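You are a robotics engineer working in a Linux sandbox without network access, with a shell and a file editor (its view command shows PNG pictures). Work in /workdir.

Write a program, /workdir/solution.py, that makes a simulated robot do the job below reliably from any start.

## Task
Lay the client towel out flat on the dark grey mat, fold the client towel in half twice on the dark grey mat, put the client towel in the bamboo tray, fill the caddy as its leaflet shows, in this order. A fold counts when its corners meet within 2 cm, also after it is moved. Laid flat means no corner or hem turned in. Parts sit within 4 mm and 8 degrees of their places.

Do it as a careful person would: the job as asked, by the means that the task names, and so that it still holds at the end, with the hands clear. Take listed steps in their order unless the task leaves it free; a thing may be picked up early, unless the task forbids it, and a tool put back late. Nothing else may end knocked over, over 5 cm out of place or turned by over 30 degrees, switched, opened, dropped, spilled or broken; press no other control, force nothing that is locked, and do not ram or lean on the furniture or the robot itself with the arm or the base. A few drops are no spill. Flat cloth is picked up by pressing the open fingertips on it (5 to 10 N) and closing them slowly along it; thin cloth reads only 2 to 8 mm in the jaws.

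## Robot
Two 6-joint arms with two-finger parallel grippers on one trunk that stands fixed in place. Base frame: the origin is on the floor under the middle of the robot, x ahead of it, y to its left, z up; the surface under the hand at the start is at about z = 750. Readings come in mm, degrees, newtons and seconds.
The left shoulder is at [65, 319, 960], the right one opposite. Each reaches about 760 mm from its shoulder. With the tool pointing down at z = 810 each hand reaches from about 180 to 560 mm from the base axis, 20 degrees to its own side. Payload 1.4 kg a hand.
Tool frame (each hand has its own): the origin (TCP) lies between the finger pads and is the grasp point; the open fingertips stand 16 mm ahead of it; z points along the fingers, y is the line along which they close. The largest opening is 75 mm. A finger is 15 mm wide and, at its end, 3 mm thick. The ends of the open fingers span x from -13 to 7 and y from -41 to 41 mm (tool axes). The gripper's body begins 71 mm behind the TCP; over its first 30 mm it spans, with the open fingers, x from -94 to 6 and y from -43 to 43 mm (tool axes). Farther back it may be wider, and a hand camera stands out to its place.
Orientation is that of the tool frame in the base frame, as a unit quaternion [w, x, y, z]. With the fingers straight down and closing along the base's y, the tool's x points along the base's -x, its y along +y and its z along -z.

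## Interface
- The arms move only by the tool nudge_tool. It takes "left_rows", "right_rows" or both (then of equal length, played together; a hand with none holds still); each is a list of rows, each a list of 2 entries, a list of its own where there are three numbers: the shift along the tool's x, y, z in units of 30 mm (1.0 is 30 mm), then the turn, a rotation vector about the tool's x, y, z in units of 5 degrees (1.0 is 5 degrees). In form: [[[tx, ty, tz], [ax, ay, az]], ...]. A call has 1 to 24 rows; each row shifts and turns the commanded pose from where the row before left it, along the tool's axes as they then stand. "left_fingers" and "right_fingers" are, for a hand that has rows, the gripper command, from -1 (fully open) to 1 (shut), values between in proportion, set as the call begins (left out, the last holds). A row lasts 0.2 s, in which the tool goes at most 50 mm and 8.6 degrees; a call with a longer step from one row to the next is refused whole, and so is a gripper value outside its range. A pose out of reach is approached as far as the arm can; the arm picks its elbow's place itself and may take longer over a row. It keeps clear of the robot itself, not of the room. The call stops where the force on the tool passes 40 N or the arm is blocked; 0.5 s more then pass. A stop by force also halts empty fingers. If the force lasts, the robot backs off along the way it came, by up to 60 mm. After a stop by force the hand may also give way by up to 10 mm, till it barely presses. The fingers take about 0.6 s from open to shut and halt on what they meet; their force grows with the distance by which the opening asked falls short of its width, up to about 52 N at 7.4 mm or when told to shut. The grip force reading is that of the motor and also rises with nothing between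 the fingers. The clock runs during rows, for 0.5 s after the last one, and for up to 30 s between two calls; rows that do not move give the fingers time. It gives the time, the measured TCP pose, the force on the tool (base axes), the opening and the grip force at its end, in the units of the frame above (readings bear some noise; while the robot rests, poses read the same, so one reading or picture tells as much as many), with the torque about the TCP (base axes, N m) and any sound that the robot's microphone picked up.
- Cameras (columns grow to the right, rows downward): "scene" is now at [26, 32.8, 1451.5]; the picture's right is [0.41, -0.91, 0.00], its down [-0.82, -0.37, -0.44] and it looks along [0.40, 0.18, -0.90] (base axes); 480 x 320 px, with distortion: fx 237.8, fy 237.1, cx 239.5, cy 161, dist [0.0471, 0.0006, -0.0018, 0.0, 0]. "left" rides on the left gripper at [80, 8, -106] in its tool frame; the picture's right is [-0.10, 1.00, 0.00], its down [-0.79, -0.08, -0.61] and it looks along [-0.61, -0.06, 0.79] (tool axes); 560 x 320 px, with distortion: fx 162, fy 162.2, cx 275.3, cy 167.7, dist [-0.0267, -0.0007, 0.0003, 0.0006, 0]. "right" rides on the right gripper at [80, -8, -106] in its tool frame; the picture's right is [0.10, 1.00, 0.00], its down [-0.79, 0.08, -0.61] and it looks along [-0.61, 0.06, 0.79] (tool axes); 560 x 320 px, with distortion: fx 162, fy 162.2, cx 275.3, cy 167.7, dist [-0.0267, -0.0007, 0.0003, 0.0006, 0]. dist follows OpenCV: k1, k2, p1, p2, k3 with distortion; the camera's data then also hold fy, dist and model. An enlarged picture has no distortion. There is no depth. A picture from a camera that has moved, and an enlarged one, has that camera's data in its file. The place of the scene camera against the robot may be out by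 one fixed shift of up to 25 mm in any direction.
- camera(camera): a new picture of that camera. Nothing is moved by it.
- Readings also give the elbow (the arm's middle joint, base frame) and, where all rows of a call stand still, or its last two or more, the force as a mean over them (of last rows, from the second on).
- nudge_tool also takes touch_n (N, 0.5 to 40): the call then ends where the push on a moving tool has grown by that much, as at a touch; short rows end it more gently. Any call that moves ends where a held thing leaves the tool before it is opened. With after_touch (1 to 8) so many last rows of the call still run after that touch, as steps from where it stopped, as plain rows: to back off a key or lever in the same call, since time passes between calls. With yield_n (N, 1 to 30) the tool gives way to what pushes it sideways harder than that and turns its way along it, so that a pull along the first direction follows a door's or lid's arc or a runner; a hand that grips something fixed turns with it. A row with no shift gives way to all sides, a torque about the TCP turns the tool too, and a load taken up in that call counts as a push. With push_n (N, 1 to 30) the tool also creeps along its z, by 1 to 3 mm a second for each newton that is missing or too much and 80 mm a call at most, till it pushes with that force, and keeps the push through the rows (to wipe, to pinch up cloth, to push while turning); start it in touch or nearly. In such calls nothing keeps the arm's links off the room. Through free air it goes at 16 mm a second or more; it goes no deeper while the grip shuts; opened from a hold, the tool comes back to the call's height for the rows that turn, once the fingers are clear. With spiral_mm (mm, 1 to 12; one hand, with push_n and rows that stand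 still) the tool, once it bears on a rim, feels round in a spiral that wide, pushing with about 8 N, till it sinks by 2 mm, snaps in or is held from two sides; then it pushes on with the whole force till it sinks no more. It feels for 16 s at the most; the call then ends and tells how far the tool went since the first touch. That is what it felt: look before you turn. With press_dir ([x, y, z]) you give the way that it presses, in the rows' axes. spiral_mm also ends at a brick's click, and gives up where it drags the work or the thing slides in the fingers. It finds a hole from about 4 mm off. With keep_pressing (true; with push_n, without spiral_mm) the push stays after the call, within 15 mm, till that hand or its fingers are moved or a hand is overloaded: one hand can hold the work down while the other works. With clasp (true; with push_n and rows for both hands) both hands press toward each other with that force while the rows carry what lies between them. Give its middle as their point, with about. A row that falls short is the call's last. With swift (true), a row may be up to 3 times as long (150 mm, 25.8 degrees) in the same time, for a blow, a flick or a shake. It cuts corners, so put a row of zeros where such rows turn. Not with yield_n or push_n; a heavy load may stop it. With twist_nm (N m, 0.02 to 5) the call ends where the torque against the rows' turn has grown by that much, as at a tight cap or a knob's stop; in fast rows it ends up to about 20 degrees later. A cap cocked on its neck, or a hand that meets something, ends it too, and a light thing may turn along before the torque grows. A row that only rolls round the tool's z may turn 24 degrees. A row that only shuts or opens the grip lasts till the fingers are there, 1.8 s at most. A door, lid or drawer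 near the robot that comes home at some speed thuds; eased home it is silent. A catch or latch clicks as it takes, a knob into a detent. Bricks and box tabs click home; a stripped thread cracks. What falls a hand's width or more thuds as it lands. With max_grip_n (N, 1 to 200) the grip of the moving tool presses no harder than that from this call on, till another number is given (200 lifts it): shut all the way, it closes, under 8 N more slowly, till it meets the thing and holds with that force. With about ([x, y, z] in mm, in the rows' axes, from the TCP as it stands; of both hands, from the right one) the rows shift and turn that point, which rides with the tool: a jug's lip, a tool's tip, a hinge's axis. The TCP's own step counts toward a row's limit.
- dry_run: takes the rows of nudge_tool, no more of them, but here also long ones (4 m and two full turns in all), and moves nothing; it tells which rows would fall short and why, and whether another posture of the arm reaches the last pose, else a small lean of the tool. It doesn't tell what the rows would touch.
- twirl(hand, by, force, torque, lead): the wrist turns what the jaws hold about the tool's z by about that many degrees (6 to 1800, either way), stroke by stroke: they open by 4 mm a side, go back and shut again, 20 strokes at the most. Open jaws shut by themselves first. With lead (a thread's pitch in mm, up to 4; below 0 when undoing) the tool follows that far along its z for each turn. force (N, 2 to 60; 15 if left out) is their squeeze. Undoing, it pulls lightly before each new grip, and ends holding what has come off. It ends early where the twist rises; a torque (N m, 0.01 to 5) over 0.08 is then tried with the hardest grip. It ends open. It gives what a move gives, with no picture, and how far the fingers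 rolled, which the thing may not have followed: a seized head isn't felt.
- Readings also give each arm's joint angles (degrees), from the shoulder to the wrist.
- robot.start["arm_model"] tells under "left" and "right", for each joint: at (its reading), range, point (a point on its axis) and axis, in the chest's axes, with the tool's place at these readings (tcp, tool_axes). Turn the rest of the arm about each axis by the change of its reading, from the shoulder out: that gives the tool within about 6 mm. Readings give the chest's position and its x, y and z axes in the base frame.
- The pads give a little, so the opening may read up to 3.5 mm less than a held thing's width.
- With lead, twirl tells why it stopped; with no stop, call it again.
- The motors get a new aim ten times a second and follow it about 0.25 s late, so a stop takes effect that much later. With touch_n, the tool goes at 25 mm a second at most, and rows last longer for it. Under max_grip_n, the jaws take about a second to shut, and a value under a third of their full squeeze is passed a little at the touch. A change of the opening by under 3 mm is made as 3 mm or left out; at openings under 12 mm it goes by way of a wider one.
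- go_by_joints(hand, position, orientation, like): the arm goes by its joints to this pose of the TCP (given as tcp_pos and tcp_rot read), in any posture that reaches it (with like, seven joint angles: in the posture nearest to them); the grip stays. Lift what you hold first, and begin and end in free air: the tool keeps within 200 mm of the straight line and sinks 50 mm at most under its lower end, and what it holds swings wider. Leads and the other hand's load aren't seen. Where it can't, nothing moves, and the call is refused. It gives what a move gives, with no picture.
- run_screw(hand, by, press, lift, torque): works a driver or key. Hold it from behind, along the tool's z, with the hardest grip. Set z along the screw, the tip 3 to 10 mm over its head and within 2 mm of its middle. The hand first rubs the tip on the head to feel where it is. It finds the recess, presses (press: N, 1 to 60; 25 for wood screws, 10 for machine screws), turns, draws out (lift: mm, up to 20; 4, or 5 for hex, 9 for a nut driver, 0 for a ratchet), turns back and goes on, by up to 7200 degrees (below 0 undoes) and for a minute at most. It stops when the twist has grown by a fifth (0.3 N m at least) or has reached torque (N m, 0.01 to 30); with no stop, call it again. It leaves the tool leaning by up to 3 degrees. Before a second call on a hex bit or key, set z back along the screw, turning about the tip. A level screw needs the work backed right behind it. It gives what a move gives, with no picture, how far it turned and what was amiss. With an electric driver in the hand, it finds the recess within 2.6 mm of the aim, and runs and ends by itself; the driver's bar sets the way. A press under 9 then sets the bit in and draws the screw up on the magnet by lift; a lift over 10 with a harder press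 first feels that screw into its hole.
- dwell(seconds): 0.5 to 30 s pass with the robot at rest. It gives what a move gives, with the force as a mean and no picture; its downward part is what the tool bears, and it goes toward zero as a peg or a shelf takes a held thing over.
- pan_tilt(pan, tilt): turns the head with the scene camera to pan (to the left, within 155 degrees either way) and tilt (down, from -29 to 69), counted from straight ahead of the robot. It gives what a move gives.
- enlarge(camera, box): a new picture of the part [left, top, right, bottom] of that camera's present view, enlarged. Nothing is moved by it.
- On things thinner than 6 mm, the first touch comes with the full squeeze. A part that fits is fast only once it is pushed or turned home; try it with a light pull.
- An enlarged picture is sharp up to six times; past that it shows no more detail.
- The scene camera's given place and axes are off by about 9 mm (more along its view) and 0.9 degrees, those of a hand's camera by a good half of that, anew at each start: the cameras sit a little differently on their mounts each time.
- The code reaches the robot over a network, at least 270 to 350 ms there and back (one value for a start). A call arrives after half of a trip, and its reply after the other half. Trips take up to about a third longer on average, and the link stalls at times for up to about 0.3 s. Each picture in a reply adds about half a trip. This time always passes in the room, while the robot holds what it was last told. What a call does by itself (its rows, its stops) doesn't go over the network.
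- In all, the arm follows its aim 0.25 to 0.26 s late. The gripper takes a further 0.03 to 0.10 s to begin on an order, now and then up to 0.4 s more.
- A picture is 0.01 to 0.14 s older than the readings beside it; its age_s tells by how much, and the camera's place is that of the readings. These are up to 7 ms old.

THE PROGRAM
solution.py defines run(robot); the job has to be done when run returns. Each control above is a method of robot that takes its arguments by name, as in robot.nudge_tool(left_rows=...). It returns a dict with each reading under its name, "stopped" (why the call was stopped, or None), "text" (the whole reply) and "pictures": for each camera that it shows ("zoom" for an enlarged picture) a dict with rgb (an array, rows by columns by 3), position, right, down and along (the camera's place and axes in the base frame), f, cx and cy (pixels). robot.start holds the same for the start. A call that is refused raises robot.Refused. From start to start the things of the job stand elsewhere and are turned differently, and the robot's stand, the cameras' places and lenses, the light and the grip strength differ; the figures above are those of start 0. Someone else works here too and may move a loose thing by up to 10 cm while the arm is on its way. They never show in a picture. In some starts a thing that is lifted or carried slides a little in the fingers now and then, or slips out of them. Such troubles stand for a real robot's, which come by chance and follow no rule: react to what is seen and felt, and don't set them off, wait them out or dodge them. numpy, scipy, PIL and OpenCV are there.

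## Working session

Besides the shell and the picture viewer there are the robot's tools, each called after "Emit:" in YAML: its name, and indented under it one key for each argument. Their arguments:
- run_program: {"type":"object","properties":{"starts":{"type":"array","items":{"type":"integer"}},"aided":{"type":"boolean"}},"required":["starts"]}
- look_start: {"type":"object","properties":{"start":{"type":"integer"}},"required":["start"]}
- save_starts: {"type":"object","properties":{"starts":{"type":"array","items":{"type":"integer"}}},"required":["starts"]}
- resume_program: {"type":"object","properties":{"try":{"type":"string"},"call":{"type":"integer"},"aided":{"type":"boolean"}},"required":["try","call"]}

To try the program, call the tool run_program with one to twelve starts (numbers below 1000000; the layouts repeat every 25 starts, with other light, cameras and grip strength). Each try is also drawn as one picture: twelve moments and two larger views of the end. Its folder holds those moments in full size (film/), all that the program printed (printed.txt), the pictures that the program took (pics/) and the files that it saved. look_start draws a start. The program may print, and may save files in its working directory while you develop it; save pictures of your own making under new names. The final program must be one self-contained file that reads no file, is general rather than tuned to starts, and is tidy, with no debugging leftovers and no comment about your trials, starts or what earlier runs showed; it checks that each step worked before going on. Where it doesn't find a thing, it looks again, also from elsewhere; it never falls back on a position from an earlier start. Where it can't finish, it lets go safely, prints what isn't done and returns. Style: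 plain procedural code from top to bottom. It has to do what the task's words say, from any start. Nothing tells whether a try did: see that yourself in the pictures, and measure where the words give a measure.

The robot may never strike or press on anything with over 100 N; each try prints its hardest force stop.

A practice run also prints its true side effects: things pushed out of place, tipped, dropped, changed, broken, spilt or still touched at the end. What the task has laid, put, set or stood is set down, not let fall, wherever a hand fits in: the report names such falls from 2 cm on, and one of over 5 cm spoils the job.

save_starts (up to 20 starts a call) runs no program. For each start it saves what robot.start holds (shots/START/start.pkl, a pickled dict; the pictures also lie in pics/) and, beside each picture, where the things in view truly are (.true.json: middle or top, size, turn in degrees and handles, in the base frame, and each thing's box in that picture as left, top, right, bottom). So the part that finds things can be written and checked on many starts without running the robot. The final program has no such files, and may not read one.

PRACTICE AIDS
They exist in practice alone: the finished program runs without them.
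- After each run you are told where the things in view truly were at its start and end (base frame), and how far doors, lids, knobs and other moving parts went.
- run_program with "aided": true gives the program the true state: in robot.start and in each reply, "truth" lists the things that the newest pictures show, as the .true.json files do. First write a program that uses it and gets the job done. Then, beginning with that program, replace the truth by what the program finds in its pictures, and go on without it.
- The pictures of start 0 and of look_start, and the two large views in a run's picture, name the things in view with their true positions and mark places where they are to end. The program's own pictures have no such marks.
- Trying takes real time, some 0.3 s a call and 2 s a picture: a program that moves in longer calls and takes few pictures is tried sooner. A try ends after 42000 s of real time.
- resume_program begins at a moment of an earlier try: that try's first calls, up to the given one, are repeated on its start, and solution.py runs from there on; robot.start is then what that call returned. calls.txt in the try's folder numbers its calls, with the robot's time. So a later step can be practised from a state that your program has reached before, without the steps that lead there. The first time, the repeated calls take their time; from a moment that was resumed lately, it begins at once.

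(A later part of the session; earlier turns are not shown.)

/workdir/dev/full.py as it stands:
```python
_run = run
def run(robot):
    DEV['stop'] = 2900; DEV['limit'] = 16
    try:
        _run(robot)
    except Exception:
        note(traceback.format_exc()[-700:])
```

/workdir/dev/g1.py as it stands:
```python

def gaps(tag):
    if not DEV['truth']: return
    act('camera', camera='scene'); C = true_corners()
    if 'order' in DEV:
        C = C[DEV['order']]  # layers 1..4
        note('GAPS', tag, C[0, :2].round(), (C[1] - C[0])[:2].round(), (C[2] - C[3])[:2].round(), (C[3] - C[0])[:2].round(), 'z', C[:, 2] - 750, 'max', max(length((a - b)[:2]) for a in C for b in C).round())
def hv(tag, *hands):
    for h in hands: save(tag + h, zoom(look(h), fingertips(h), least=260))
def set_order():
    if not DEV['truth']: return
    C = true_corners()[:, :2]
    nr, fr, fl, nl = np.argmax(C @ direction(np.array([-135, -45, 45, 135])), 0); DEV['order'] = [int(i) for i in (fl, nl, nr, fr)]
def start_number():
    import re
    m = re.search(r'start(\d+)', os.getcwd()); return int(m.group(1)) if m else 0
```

View /workdir/runs/084_start166/film.png

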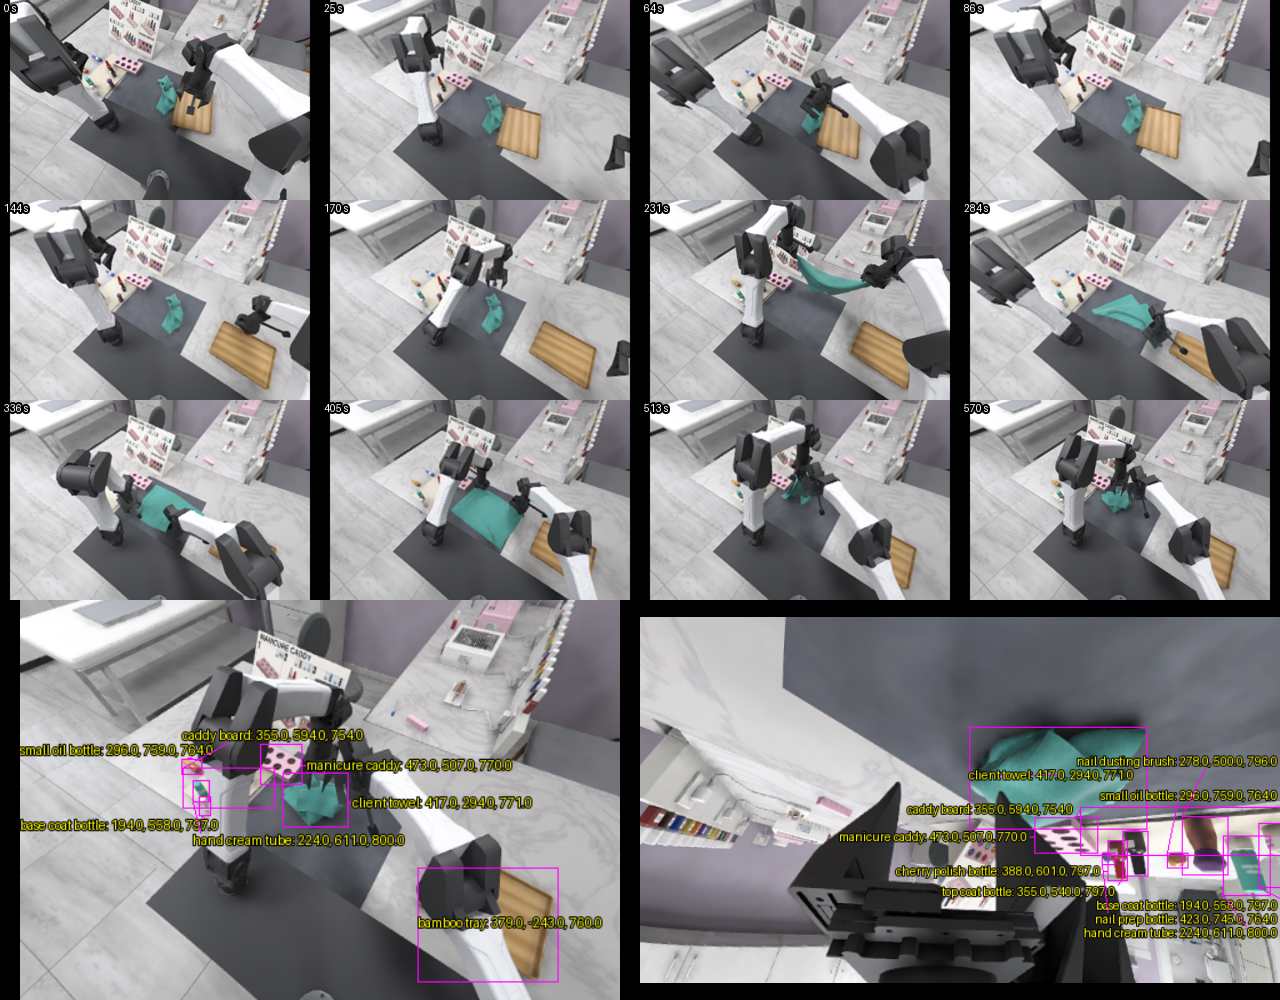

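```bash
cd /workdir && wc -l src/*.py dev/g1.py dev/full.py && cat src/p1_core.py src/p3_motion.py
```

```text
   201 src/p1_core.py
   354 src/p2_vision.py
   288 src/p3_motion.py
    39 src/p4_grip.py
   577 src/p5_towel.py
   260 src/p6_sight.py
   319 src/p7_parts.py
    48 src/p9_main.py
    16 dev/g1.py
     7 dev/full.py
  2109 total
"""Spread and fold the client towel, lay it in the tray, then fill the manicure caddy.

Lengths are in mm, angles in degrees, poses are 4 x 4 matrices. The "world" frame is the base frame as fixed by
the mat in the scene camera. The arms' readings differ from it; that difference is learnt from the hand cameras.
"""
from contextlib import suppress
from itertools import chain, combinations

import cv2
import numpy as np
from scipy.ndimage import gaussian_filter, gaussian_filter1d, maximum_filter1d, minimum_filter1d
from scipy.optimize import least_squares
from scipy.spatial.transform import Rotation

TABLE_Z = 750.0
BOARD_Z = 758.0
TRAY_Z = 763.5  # where its rounded rim shows as an edge
TRAY_FLOOR_Z = 754.0
CADDY_Z = 782.0
HOLE_Z = 764.0
TRAVEL_Z = 900.0
CARRY_Z = 935.0
MAT_SIZE = (390, 470)
TRAY_SIZE = (270, 220)
BOARD_SIZE = (320, 200)
CADDY_SIZE = (184, 98)
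HOLE_RADIUS = 15.4
HOLES = np.array([[-69, 24], [-23, 24], [23, 24], [69, 24], [-50, -24], [0, -24], [50, -24]], float)

SIDE = {"left": 1, "right": -1}
JOINT_RANGE = np.array([[-148, 173], [-88, 118], [2, 175], [-88, 88], [2, 178], [-118, 118]], float)
UPPER_ARM, FOREARM, WRIST_LINK = 264.0, 252.3, 74.1
FINGER = ((16, -8, 3), (-15, -30, 9), (-42, -52, 18), (-71, -94, 30))  # along the tool: z, rear edge x, thickness
GRIPPER_BODY = np.array([[x, y, z] for x, z, half in ((-94, -71, 45), (6, -71, 45), (-120, -155, 40), (103, -101, 19)) for y in (-half, half)])
UP = np.array([0.0, 0.0, 1.0])

S = {}  # all that is known about the robot and the room


class Failed(Exception):
    """A step could not be done."""


# ---------------------------------------------------------------- geometry

def unit(v):
    v = np.asarray(v, float)
    return v / (np.linalg.norm(v, axis=-1, keepdims=True) + 1e-12)


def length(v):
    return np.linalg.norm(v, axis=-1)


def heading(v):
    return np.degrees(np.arctan2(v[1], v[0]))


def direction(angle):
    return np.array([np.cos(np.radians(angle)), np.sin(np.radians(angle))])


def wrap(angle):
    return (angle + 180) % 360 - 180


def at_height(xy, z):
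    xy = np.asarray(xy, float)[..., :2]
    return np.concatenate([xy, np.full(xy.shape[:-1] + (1,), float(z))], -1)


def turn(vector):
    return cv2.Rodrigues(np.radians(np.asarray(vector, float)))[0]


def turn_vector(R):
    return Rotation.from_matrix(R).as_rotvec(degrees=True)


def pose(position, R=None):
    T = np.eye(4)
    T[:3, 3] = position
    if R is not None:
        T[:3, :3] = R
    return T


def flat_pose(place, z):
    return pose([place[0], place[1], z], turn([0, 0, place[2]]))


def tool_pose(position, yaw, pitch=0.0, roll=0.0):
    """Fingers down and the camera facing along yaw; pitch swings the fingertips forward."""
    return pose(position, turn([0, 0, yaw]) @ np.diag([-1.0, 1, -1]) @ turn([0, -pitch, 0]) @ turn([roll, 0, 0]))


def apply(T, points):
    return np.asarray(points, float) @ T[:3, :3].T + T[:3, 3]


def shifted(T, by):
    return pose(T[:3, 3] + by, T[:3, :3])


def offset(T, change):
    """T shifted by change[:3] and turned about its own origin by change[3:], both in the base's axes."""
    return pose(T[:3, 3] + change[:3], turn(change[3:6]) @ T[:3, :3])


def difference(A, B):
    """The change that takes A to B."""
    return np.r_[B[:3, 3] - A[:3, 3], turn_vector(B[:3, :3] @ A[:3, :3].T)]


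# ---------------------------------------------------------------- the arms and the errors of their readings

def solve_arm(hand, T):
    """Joint angles for a tool pose, the room left to their limits (negative: out of reach) and the links' frames."""
    side, R = SIDE[hand], T[:3, :3]
    foot = np.array([60.0, 300 * side, 960])
    wrist = T[:3, 3] - R @ [44.3, 0, 166.3]
    out = unit((wrist - foot) * [1, 1, 0])
    across = np.array([-out[1], out[0], 0])
    link = unit(R[:, 2] - across * (R[:, 2] @ across))
    link_angle = np.arctan2(link @ out, link[2]) % (2 * np.pi)
    level = out * link[2] - UP * (link @ out)
    shoulder, knuckle = foot + 20 * out, wrist - WRIST_LINK * link
    span = length(knuckle - shoulder)
    bend = np.arccos(np.clip((span ** 2 - UPPER_ARM ** 2 - FOREARM ** 2) / (2 * UPPER_ARM * FOREARM), -1, 1))
    lean = (np.arctan2((knuckle - shoulder) @ out, (knuckle - shoulder)[2])
            - np.arctan2(FOREARM * np.sin(bend), UPPER_ARM + FOREARM * np.cos(bend)))
    swing = np.arccos(np.clip(-side * R[:, 2] @ across, -1, 1))
    spin = side * np.arctan2(level @ R[:, 1], level @ R[:, 0])
    joints = np.degrees([-side * np.arctan2(out[1], out[0]), lean, bend, link_angle - lean - bend, swing, spin])
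    joints += [0, 0, 13.76, -13.76, 0, 0]
    room = min((joints - JOINT_RANGE[:, 0]).min(), (JOINT_RANGE[:, 1] - joints).min(), UPPER_ARM + FOREARM - 2.5 - span)
    elbow = shoulder + UPPER_ARM * (out * np.sin(lean) + UP * np.cos(lean))
    frames = [(foot, np.array([[1.0, 0, 0], [0, 0, -1], [0, 1, 0]]))]
    for origin, angle in ((shoulder, 0), (elbow, lean), (knuckle, lean + bend)):
        frames.append((origin, np.c_[out, across, UP] @ turn([0, np.degrees(angle), 0])))
    frames += [(wrist, np.c_[link, level, across]), (wrist, R[:, [1, 2, 0]])]
    return joints, room, frames


def error_terms(hand, T):
    """How a typical flaw of each link would displace the tool at the read pose T (each joint turns about y)."""
    joints, _, frames = solve_arm(hand, T)
    blocks = []
    for (origin, R), shift, tilt, zero in zip(frames, (20, 3, 3, 3, 2, 2), (1, .5, .5, .5, .5, .8), (2, 1.5, 1.5, 3, 2, 2)):
        axes = R * [tilt, zero, tilt]
        lever = np.radians(np.cross(axes.T, T[:3, 3] - origin).T)
        blocks.append(np.block([[R * shift, lever], [np.zeros((3, 3)), axes]]))
    return joints, np.hstack(blocks)


def error_covariance(a, b):
    nearness = np.exp(-0.5 * np.sum(((a[0] - b[0]) / [30, 30, 40, 40, 40, 90]) ** 2))
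    play = np.array([.6, .6, .4, .12, .12, .15]) * (a is b)
    return a[1] @ b[1].T + np.diag(nearness * np.array([2, 2, 2, .25, .25, .25]) ** 2 + play ** 2)


def learn_error(hand, T, weights, values):
    """Add a sighting: at the read pose T, weights @ error = values, with noise of unit size."""
    seen = S["sightings"][hand]
    seen.append((error_terms(hand, T), weights, values))
    K = np.block([[wa @ error_covariance(a, b) @ wb.T for b, wb, _ in seen] for a, wa, _ in seen])
    S["error_fit"][hand] = np.linalg.inv(K + np.eye(len(K))), np.concatenate([v for _, _, v in seen])


def expected_error(hand, T):
    """Mean and covariance of the change from the read pose T to the pose in the world."""
    here, seen = error_terms(hand, T), S["sightings"][hand]
    if not seen:
        return np.zeros(6), error_covariance(here, here)
    inverse, values = S["error_fit"][hand]
    k = np.hstack([error_covariance(here, there) @ weights.T for there, weights, _ in seen])
    gain = k @ inverse
    return gain @ values, error_covariance(here, here) - gain @ k.T


def to_world(hand, T):
    return offset(T, expected_error(hand, T)[0])


def to_reading(hand, T):
    guess = offset(T, -expected_error(hand, T)[0])
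    return offset(T, -expected_error(hand, guess)[0])


def read_pose(hand):
    w, x, y, z = S["reply"][hand + "_tcp_rot"]
    return pose(S["reply"][hand + "_tcp_pos"], Rotation.from_quat([x, y, z, w]).as_matrix())


def hand_pose(hand):
    return to_world(hand, read_pose(hand))


def opening(hand):
    return S["reply"][hand + "_width"]


# ---------------------------------------------------------------- moving the arms

def act(control, **arguments):
    try:
        reply = getattr(S["robot"], control)(**arguments)
    except S["robot"].Refused as refusal:
        raise Failed("a call was refused: %s" % refusal)
    if "left_tcp_pos" in reply:
        S["reply"] = reply
    record(control, arguments, reply)  # dev
    return reply


def outward(hand, position):
    """The heading from an arm's foot to a position."""
    return heading(np.asarray(position)[:2] - [60, 300 * SIDE[hand]])


def leaning_pose(point, yaw, lean=(0, 0), ahead=0.0):
    """The tool turned to yaw, its fingertips swung towards the vector lean; point lies ahead of the TCP."""
    R = turn([lean[1], -lean[0], 0]) @ tool_pose(UP, yaw)[:3, :3]
    return pose(point - ahead * R[:, 2], R)


def yaw_and_lean(hand, T):
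    """The reverse of leaning_pose, with the yaw counted as the wrist has to turn."""
    lean = unit(T[:2, 2]) * np.degrees(np.arccos(np.clip(-T[2, 2], -1, 1)))
    out = outward(hand, T[:3, 3])
    return np.r_[out + wrap(heading(-turn([-lean[1], lean[0], 0]) @ T[:3, 0]) - out), lean]


def blend(hand, A, B, share):
    angles = (1 - share) * yaw_and_lean(hand, A) + share * yaw_and_lean(hand, B)
    return leaning_pose((1 - share) * A[:3, 3] + share * B[:3, 3], angles[0], angles[1:])


def in_reach(hand, T, margin=3.0):
    return solve_arm(hand, to_reading(hand, T))[1] > margin


def lean_until(hand, T, good):
    """T, leaning outward about the fingertips as far as it takes to become good."""
    yaw, *lean = yaw_and_lean(hand, T)
    tip = apply(T, [0, 0, 16])
    out = outward(hand, tip)
    for extra in range(85):
        T = leaning_pose(tip, np.clip(yaw, out - 125 + extra, out + 125 - extra), lean + extra * direction(out), 16)
        if good(T):
            return T
    raise Failed("the %s arm cannot reach that far" % hand)


def eased(hand, T):
    error = expected_error(hand, T)[0]
    return lean_until(hand, T, lambda P: solve_arm(hand, offset(P, -error))[1] > 3)


def plan_rows(ways, step, soft):
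    """The commanded poses, row by row, that take the hands through their commanded poses together."""
    aims = {hand: [S["aim"][hand]] for hand in ways}
    for stations in zip(*ways.values()):
        legs = {hand: (aims[hand][-1], T) for hand, T in zip(ways, stations)}
        count = int(max(max(length(B[:3, 3] - A[:3, 3]) / step, length(yaw_and_lean(hand, B) - yaw_and_lean(hand, A)) / 5.5)
                        for hand, (A, B) in legs.items())) + 1
        for hand, (A, B) in legs.items():
            aims[hand] += [lean_until(hand, blend(hand, A, B, (k + 1) / count), lambda T: solve_arm(hand, T)[1] > -0.5)
                           for k in range(count)]
    while soft and max(length(poses[-1][:3, 3] - poses[-2][:3, 3]) for poses in aims.values()) > 0.8:
        for hand, poses in aims.items():
            poses.insert(-1, blend(hand, poses[-2], poses[-1], 0.5))
    return aims


def move(paths, step=30, hold=0, width=None, soft=False, **options):
    """Take one or both hands through poses in the world, if soft with a slow end. Returns whether they met a touch."""
    paths = {hand: path if isinstance(path, list) else [path] for hand, path in paths.items()}
    if min(apply(T, GRIPPER_BODY)[:, 2].min() for path in paths.values() for T in path) < TABLE_Z + 3:
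        raise Failed("the gripper's body would meet the table")
    ways = {hand: [offset(to_reading(hand, T), S["trim"][hand]) for T in path] for hand, path in paths.items()}
    aims = {hand: poses + poses[-1:] * hold for hand, poses in plan_rows(ways, step, soft).items()}
    for _ in range(12):
        arguments, played = dict(options), min(25, *map(len, aims.values())) - 1
        if played == 0:
            return False
        for hand, poses in aims.items():
            steps = [np.linalg.inv(A) @ B for A, B in zip(poses, poses[1:played + 1])]
            arguments[hand + "_rows"] = [[(D[:3, 3] / 30).tolist(), (turn_vector(D[:3, :3]) / 5).tolist()] for D in steps]
            if width is not None:
                arguments[hand + "_fingers"] = float(1 - width / 37.5)
        reply = act("nudge_tool", **arguments)
        for hand, poses in aims.items():
            S["aim"][hand], S["goal"][hand] = poses[played], paths[hand][-1]
        if reply["stopped"] or "push_n" in options or "out of reach" in reply["text"]:
            reached = max([follow_stop(hand, poses[:played + 1], bool(reply["stopped"]) or "push_n" in options) for hand, poses in aims.items()])
            played = min(played, reached + 1) if "out of reach" in reply["text"] else played
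            for hand in aims:
                if reply[hand + "_joint angles"][3] < 8:  # the elbow has passed its straight position
                    set_joints(hand)
        if reply["stopped"]:
            if "as much as was asked" not in reply["stopped"] and "spiral_mm" not in options:
                raise Failed("a move was stopped: " + reply["stopped"])
            return True
        aims = plan_rows({hand: poses[played + 1:] for hand, poses in aims.items()}, step + 5, False)
    raise Failed("an arm cannot follow its way")


def follow_stop(hand, aims, by_touch):
    """Work out where the commanded pose has ended up when a call did not simply play its rows. Gives the row it got to."""
    here = read_pose(hand)
    row, near = min(((k + round(share), blend(hand, aims[k], aims[k + 1], share)) for k in reversed(range(len(aims) - 1))
                     for share in (1, .75, .5, .25, 0)), key=lambda option: length(difference(option[1], here)))
    S["aim"][hand] = shifted(near, by_touch * UP * (here[2, 3] - near[2, 3]))
    S["goal"][hand] = to_world(hand, offset(S["aim"][hand], -S["trim"][hand]))
    S["adrift"][hand] = True
    return row


def set_joints(hand):
    """Put the arm, elbow up, exactly where it is meant to be commanded to."""
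    x, y, z, w = Rotation.from_matrix(S["aim"][hand][:3, :3]).as_quat()
    act("go_by_joints", hand=hand, position=S["aim"][hand][:3, 3].tolist(), orientation=[w, x, y, z],
        like=np.insert(solve_arm(hand, S["aim"][hand])[0], 2, 0).tolist())
    S["adrift"][hand] = False


def shift(hands, by, **options):
    return move({hand: shifted(S["goal"][hand], by) for hand in hands}, **options)


def settle(hands, tolerance=1.5, tries=3):
    """Trim the commands until the soft joints have really brought the hands to their goals."""
    for _ in range(tries):
        misses = {hand: difference(hand_pose(hand), S["goal"][hand]) for hand in hands}
        off = [hand for hand in hands if length(misses[hand][:3]) > tolerance or length(misses[hand][3:]) > 1.5 * tolerance]
        if not off:
            return
        for hand in off:
            S["trim"][hand] = np.clip(S["trim"][hand] + 0.9 * misses[hand], -TRIM_LIMIT, TRIM_LIMIT)
        shift(off, 0, hold=1)


def steady(hand):
    """Give a far stretched arm time to stop swinging."""
    for _ in range(3 if S["reply"][hand + "_joint angles"][3] < 72 else 0):
        before = read_pose(hand)
        act("dwell", seconds=0.5)
        if length(difference(before, read_pose(hand))[:3]) < 0.4:
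            return
        note("      swinging", difference(before, read_pose(hand))[:3], S["reply"][hand + "_joint angles"])  # dev


def come_down(hand, T, point, tolerance):
    """Bring a point of the tool exactly to its place. The same run-in is repeated, so that friction acts the same each time."""
    for gain in (1, 0.7, 0.5, 0):
        if S["goal"][hand][2, 3] < T[2, 3] + 8:
            move({hand: shifted(T, 12 * UP)}, step=7)
        move({hand: [shifted(T, z * UP) for z in (8, 4, 0)]}, step=14, soft=True)
        steady(hand)
        miss = apply(T, point) - apply(hand_pose(hand), point)
        note("   come", -miss, true_miss())  # dev
        if length(miss * [1, 1, 0.5]) < tolerance:
            return
        if length(miss) > 14:
            raise Failed("something is in the %s hand's way" % hand)
        S["trim"][hand] = np.clip(S["trim"][hand] + gain * difference(hand_pose(hand), T), -TRIM_LIMIT, TRIM_LIMIT)


def travel(hand, T, width=None, z=TRAVEL_Z):
    """Bring a hand to a pose over everything that stands on the table: up, across and down."""
    start = S["goal"][hand]
    S["trim"][hand] = np.zeros(6)
    if start[2, 3] < z - 1:
        move({hand: raised(hand, start, z)})
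    if S["adrift"][hand]:
        set_joints(hand)
    start, above = S["goal"][hand], raised(hand, T, z)
    foot, path = np.array([60, 300 * SIDE[hand]]), []
    for share in np.linspace(0, 1, 2 + int(abs(outward(hand, above[:3, 3]) - outward(hand, start[:3, 3])) / 25))[1:]:
        angle, radius = ((1 - share) * a + share * b for a, b in ([outward(hand, P[:3, 3]) for P in (start, above)],
                                                                  [length(P[:2, 3] - foot) for P in (start, above)]))
        path.append(blend(hand, start, above, share))
        path[-1][:2, 3] = foot + radius * direction(angle)
    move({hand: [eased(hand, P) for P in path + [T]]}, step=42, width=width, soft=True)


def raised(hand, T, z):
    return eased(hand, shifted(T, UP * max(0, z - T[2, 3])))


def drawn_back(T, z):
    """T drawn back along the fingers to a height, so that the hand's camera has T's place in view."""
    rise = max(0, z - T[2, 3])
    back = -T[:2, 2] * rise / max(-T[2, 2], 0.3)
    return shifted(T, at_height(unit(back) * min(length(back), 70), rise))


def park(hands=("right", "left")):
    """Take the hands out of the scene camera's view of the table."""
    for hand in hands:
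        try:
            if length(difference(S["goal"][hand], PARKED[hand])) > 5:
                travel(hand, PARKED[hand])
        except Failed:
            if read_pose(hand)[2, 3] < TRAVEL_Z - 20:
                raise
            S["aim"][hand], S["goal"][hand] = to_reading(hand, PARKED[hand]), PARKED[hand]
            set_joints(hand)


TRIM_LIMIT = np.array([15, 15, 15, 3, 3, 3])
PARKED = {"left": tool_pose([60, 620, 980], 90), "right": tool_pose([290, -330, 980], 0)}


# ---------------------------------------------------------------- looking

def look(camera):
    if camera != "scene":
        steady(camera)
    view = prepare(camera, act("camera", camera=camera)["pictures"][camera])
    keep(view)  # dev
    return view


def zoom(view, points, least=0):
    """An enlarged picture of the part of a view that holds the points."""
    size = np.array(view["rgb"].shape[1::-1])
    pixels = np.clip(project(view, np.reshape(points, (-1, 3))), 0, size)
    half = size / 2 * np.clip(max((np.ptp(pixels, axis=0) / size).max(), least / size[0]), 1 / 6, 1)
    middle = np.clip((pixels.min(0) + pixels.max(0)) / 2, half, size - half)
    reply = act("enlarge", camera=view["camera"], box=[int(v) for v in np.r_[middle - half, middle + half]])
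    close = prepare(view["camera"], reply["pictures"]["zoom"])
    keep(close)  # dev
    return close


def box_around(name, margin):
    points, _, z = RIMS[name]
    return apply(flat_pose(S[name], z), at_height(SQUARE * (points[:, :2].max(0) + margin), 0))


SQUARE = np.array([[-1.0, -1], [1, -1], [1, 1], [-1, 1]])


def survey_table():
    """Find the mat, the tray and the caddy with the scene camera, and correct that camera by them."""
    park()
    for pan, tilt in ((32, 56), (24, 52), (40, 58), (30, 62)):
        act("pan_tilt", pan=pan, tilt=tilt)
        view, scores = look("scene"), []
        for name, yaws, cell, band in (("mat", range(-10, 11), 3, 8), ("tray", range(-90, 90, 3), 3, 6),
                                       ("caddy", range(-180, 180, 4), 2.5, 5)):
            S[name], score = search_flat(view, name, yaws, cell, band)
            scores.append(score)
        note("survey", S["mat"], S["tray"], S["caddy"], np.array(scores) * 100)  # dev
        if min(scores) > 0.2 and fit_scene_camera([zoom(view, box_around(name, 25)) for name in ("mat", "tray", "caddy")]):
            map_regions(prepare("scene", view))
            return
    raise Failed("the mat, the tray and the caddy were not all found")


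def find_again(view, name):
    """Follow the tray or the caddy to where it now stands, with the scene camera."""
    place, score = search_flat(view, name, S[name][2] + np.arange(-60, 61, 4), 2.5, 5)
    note("again", name, S[name], place, score)  # dev
    if score < 0.15:
        raise Failed("the %s is not in sight" % name)
    S[name] = place
    close = zoom(view, box_around(name, 25))
    S[name] = place + fit_edges([close], lambda change: (close["pose"], {name: place + change}),
                                np.diag([5.0, 5, 3]) ** 2, (9, 6, 4, 3))[0]


def calibrate_hand(hand, stations):
    """Take pictures from several poses over the mat to learn the camera's seat and the arm's errors."""
    views, changes = [], []
    for x, y, z, yaw, pitch in stations:
        travel(hand, tool_pose([x, y, z], yaw, pitch), width=75)
        views.append(look(hand))
        changes.append(fit_camera_mount(zoom(views[-1], hand_pose(hand)[:3, 3], least=170), opening(hand)))
    changes = np.array([change for change in changes if change is not None])
    if len(changes) == 0:
        raise Failed("the %s hand's fingertips do not show" % hand)
    agreeing = max((changes[length(changes - change) < 3] for change in changes), key=len)
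    S["mount"][hand] = offset(S["given_mount"][hand], np.median(agreeing, 0))
    views.sort(key=lambda view: -fit_hand(view)[0])
    if sum(locate_hand(view) for view in views) < 150:
        raise Failed("the %s hand could not be located" % hand)
```

```bash
cd /workdir && cat src/p4_grip.py src/p9_main.py dev/g1.py dev/full.py
```

```text
# ---------------------------------------------------------------- room for the gripper

def gripper_points(width):
    """Points all over the fingers, the gripper's body, its camera and the wrist, in the tool's frame."""
    levels, backs, thicknesses = np.array(FINGER, float)[::-1].T
    points = [[x, sign * (width / 2 + y), z] for z in range(16, -72, -8) for sign in (1, -1)
              for x in np.linspace(7, np.interp(z, levels, backs), 3 + (16 - z) // 12) for y in (0, np.interp(z, levels, thicknesses))]
    points += [[x, y, z] for x in range(-94, 7, 20) for y in range(-45, 46, 18) for z in (-71, -100, -130)]
    points += [[x, y, z] for x, z in ((50, -120), (77, -108), (90, -101), (103, -116)) for y in (-19, 0, 19)]
    points += [[*(80 * direction(angle) - [44, 0]), z] for angle in range(0, 360, 20) for z in (-155, -225)]
    return np.array(points)


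def obstacles(but=()):
    """All that a hand must not touch, apart from the table: boxes (pose, half sizes), cylinders (pose, radius and half height)."""
    solids = [("stand", pose([S["stand"], 0, 800]), [168, 420, 93]),
              ("board", flat_pose(S["board"], BOARD_Z - 8), [BOARD_SIZE[0] / 2, BOARD_SIZE[1] / 2, 8]),
              ("caddy", flat_pose(S["caddy"], CADDY_Z - 16), [CADDY_SIZE[0] / 2, CADDY_SIZE[1] / 2, 16]),
              ("tray", flat_pose(S["tray"], TABLE_Z), [TRAY_SIZE[0] / 2, TRAY_SIZE[1] / 2, 25])]
    for name, T in S["parts"].items():
        heights, radii = PROFILES[PARTS[name][0]]
        for low, high, radius in ((0, heights[4], radii[:4].max()), (heights[4], heights[-1], radii[4:].max())):
            solids.append((name, T @ pose(UP * (low + high) / 2), [radius, (high - low) / 2]))
    if S["heap"] is not None:
        middle, size, angle = cv2.minAreaRect(S["heap"].astype(np.float32))
        solids.append(("towel", flat_pose([*middle, angle], TABLE_Z), [size[0] / 2 - 10, size[1] / 2 - 10, 60]))
    return [(T, half) for name, T, half in solids if name not in but]


def clearance(points, solids):
    """The least distance of the points from the solids, negative inside."""
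    least = np.inf
    for T, half in solids:
        local = (points - T[:3, 3]) @ T[:3, :3]
        gap = abs(local if len(half) == 3 else np.stack([length(local[..., :2]), local[..., 2]], -1)) - half
        least = np.minimum(least, (length(np.maximum(gap, 0)) + np.minimum(gap.max(-1), 0)).min(-1))
    return least


# ---------------------------------------------------------------- the job

def begin(robot):
    S.clear()
    S.update(robot=robot, reply=robot.start, scene_fix=np.eye(4), placed=set(), in_vain=[], held=None, heap=None)
    for key in ("white", "parts", "error_fit", "sightings", "given_mount", "mount", "aim", "goal", "trim", "adrift"):
        S[key] = {}
    for hand in SIDE:
        S["aim"][hand] = S["goal"][hand] = read_pose(hand)
        S["mount"][hand] = S["given_mount"][hand] = np.linalg.inv(read_pose(hand)) @ given_pose(robot.start["pictures"][hand])
        S["sightings"][hand], S["trim"][hand], S["adrift"][hand] = [], np.zeros(6), True


def get_bearings():
    survey_table()
    y = S["mat"][1]
    calibrate_hand("left", [(300, y + 50, 920, 0, 0), (380, y + 300, 930, 35, 0), (480, y, 900, 0, 15),
                            (380, y + 80, 900, -70, 0), (380, y - 80, 900, 60, 0)])
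    park()
    calibrate_hand("right", [(330, -400, 930, 0, 0), (300, -20, 920, 20, 0), (280, 110, 900, 20, 10), (330, 130, 900, 90, 25)])
    S["stand"] = np.mean([expected_error(hand, tool_pose([280, 200 * side, 800], 0))[0][0] for hand, side in SIDE.items()])
    park()


def run(robot):
    begin(robot)
    undone = ["the towel is not folded in the tray", "the caddy is not filled"]
    try:
        get_bearings()
        clear_mat()
        checkpoint("clear")  # dev
        sight_tray()
        tray_home = S["tray"]
        try:
            fold_towel_into_tray()
            undone.pop(0)
        finally:
            slide_tray(tray_home, 15)
        gaps("home"); checkpoint("home")  # dev
        fill_caddy()
        print("The job is done.")
        gaps("end"); note("DONE")  # dev
    except Failed as trouble:
        back_off(trouble)
        print("Giving up:", " and ".join(undone) + ".")
    with suppress(Failed):
        park()

def gaps(tag):
    if not DEV['truth']: return
    act('camera', camera='scene'); C = true_corners()
    if 'order' in DEV:
        C = C[DEV['order']]  # layers 1..4
        note('GAPS', tag, C[0, :2].round(), (C[1] - C[0])[:2].round(), (C[2] - C[3])[:2].round(), (C[3] - C[0])[:2].round(), 'z', C[:, 2] - 750, 'max', max(length((a - b)[:2]) for a in C for b in C).round())
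def hv(tag, *hands):
    for h in hands: save(tag + h, zoom(look(h), fingertips(h), least=260))
def set_order():
    if not DEV['truth']: return
    C = true_corners()[:, :2]
    nr, fr, fl, nl = np.argmax(C @ direction(np.array([-135, -45, 45, 135])), 0); DEV['order'] = [int(i) for i in (fl, nl, nr, fr)]
def start_number():
    import re
    m = re.search(r'start(\d+)', os.getcwd()); return int(m.group(1)) if m else 0
_run = run
def run(robot):
    DEV['stop'] = 2900; DEV['limit'] = 16
    try:
        _run(robot)
    except Exception:
        note(traceback.format_exc()[-700:])
```

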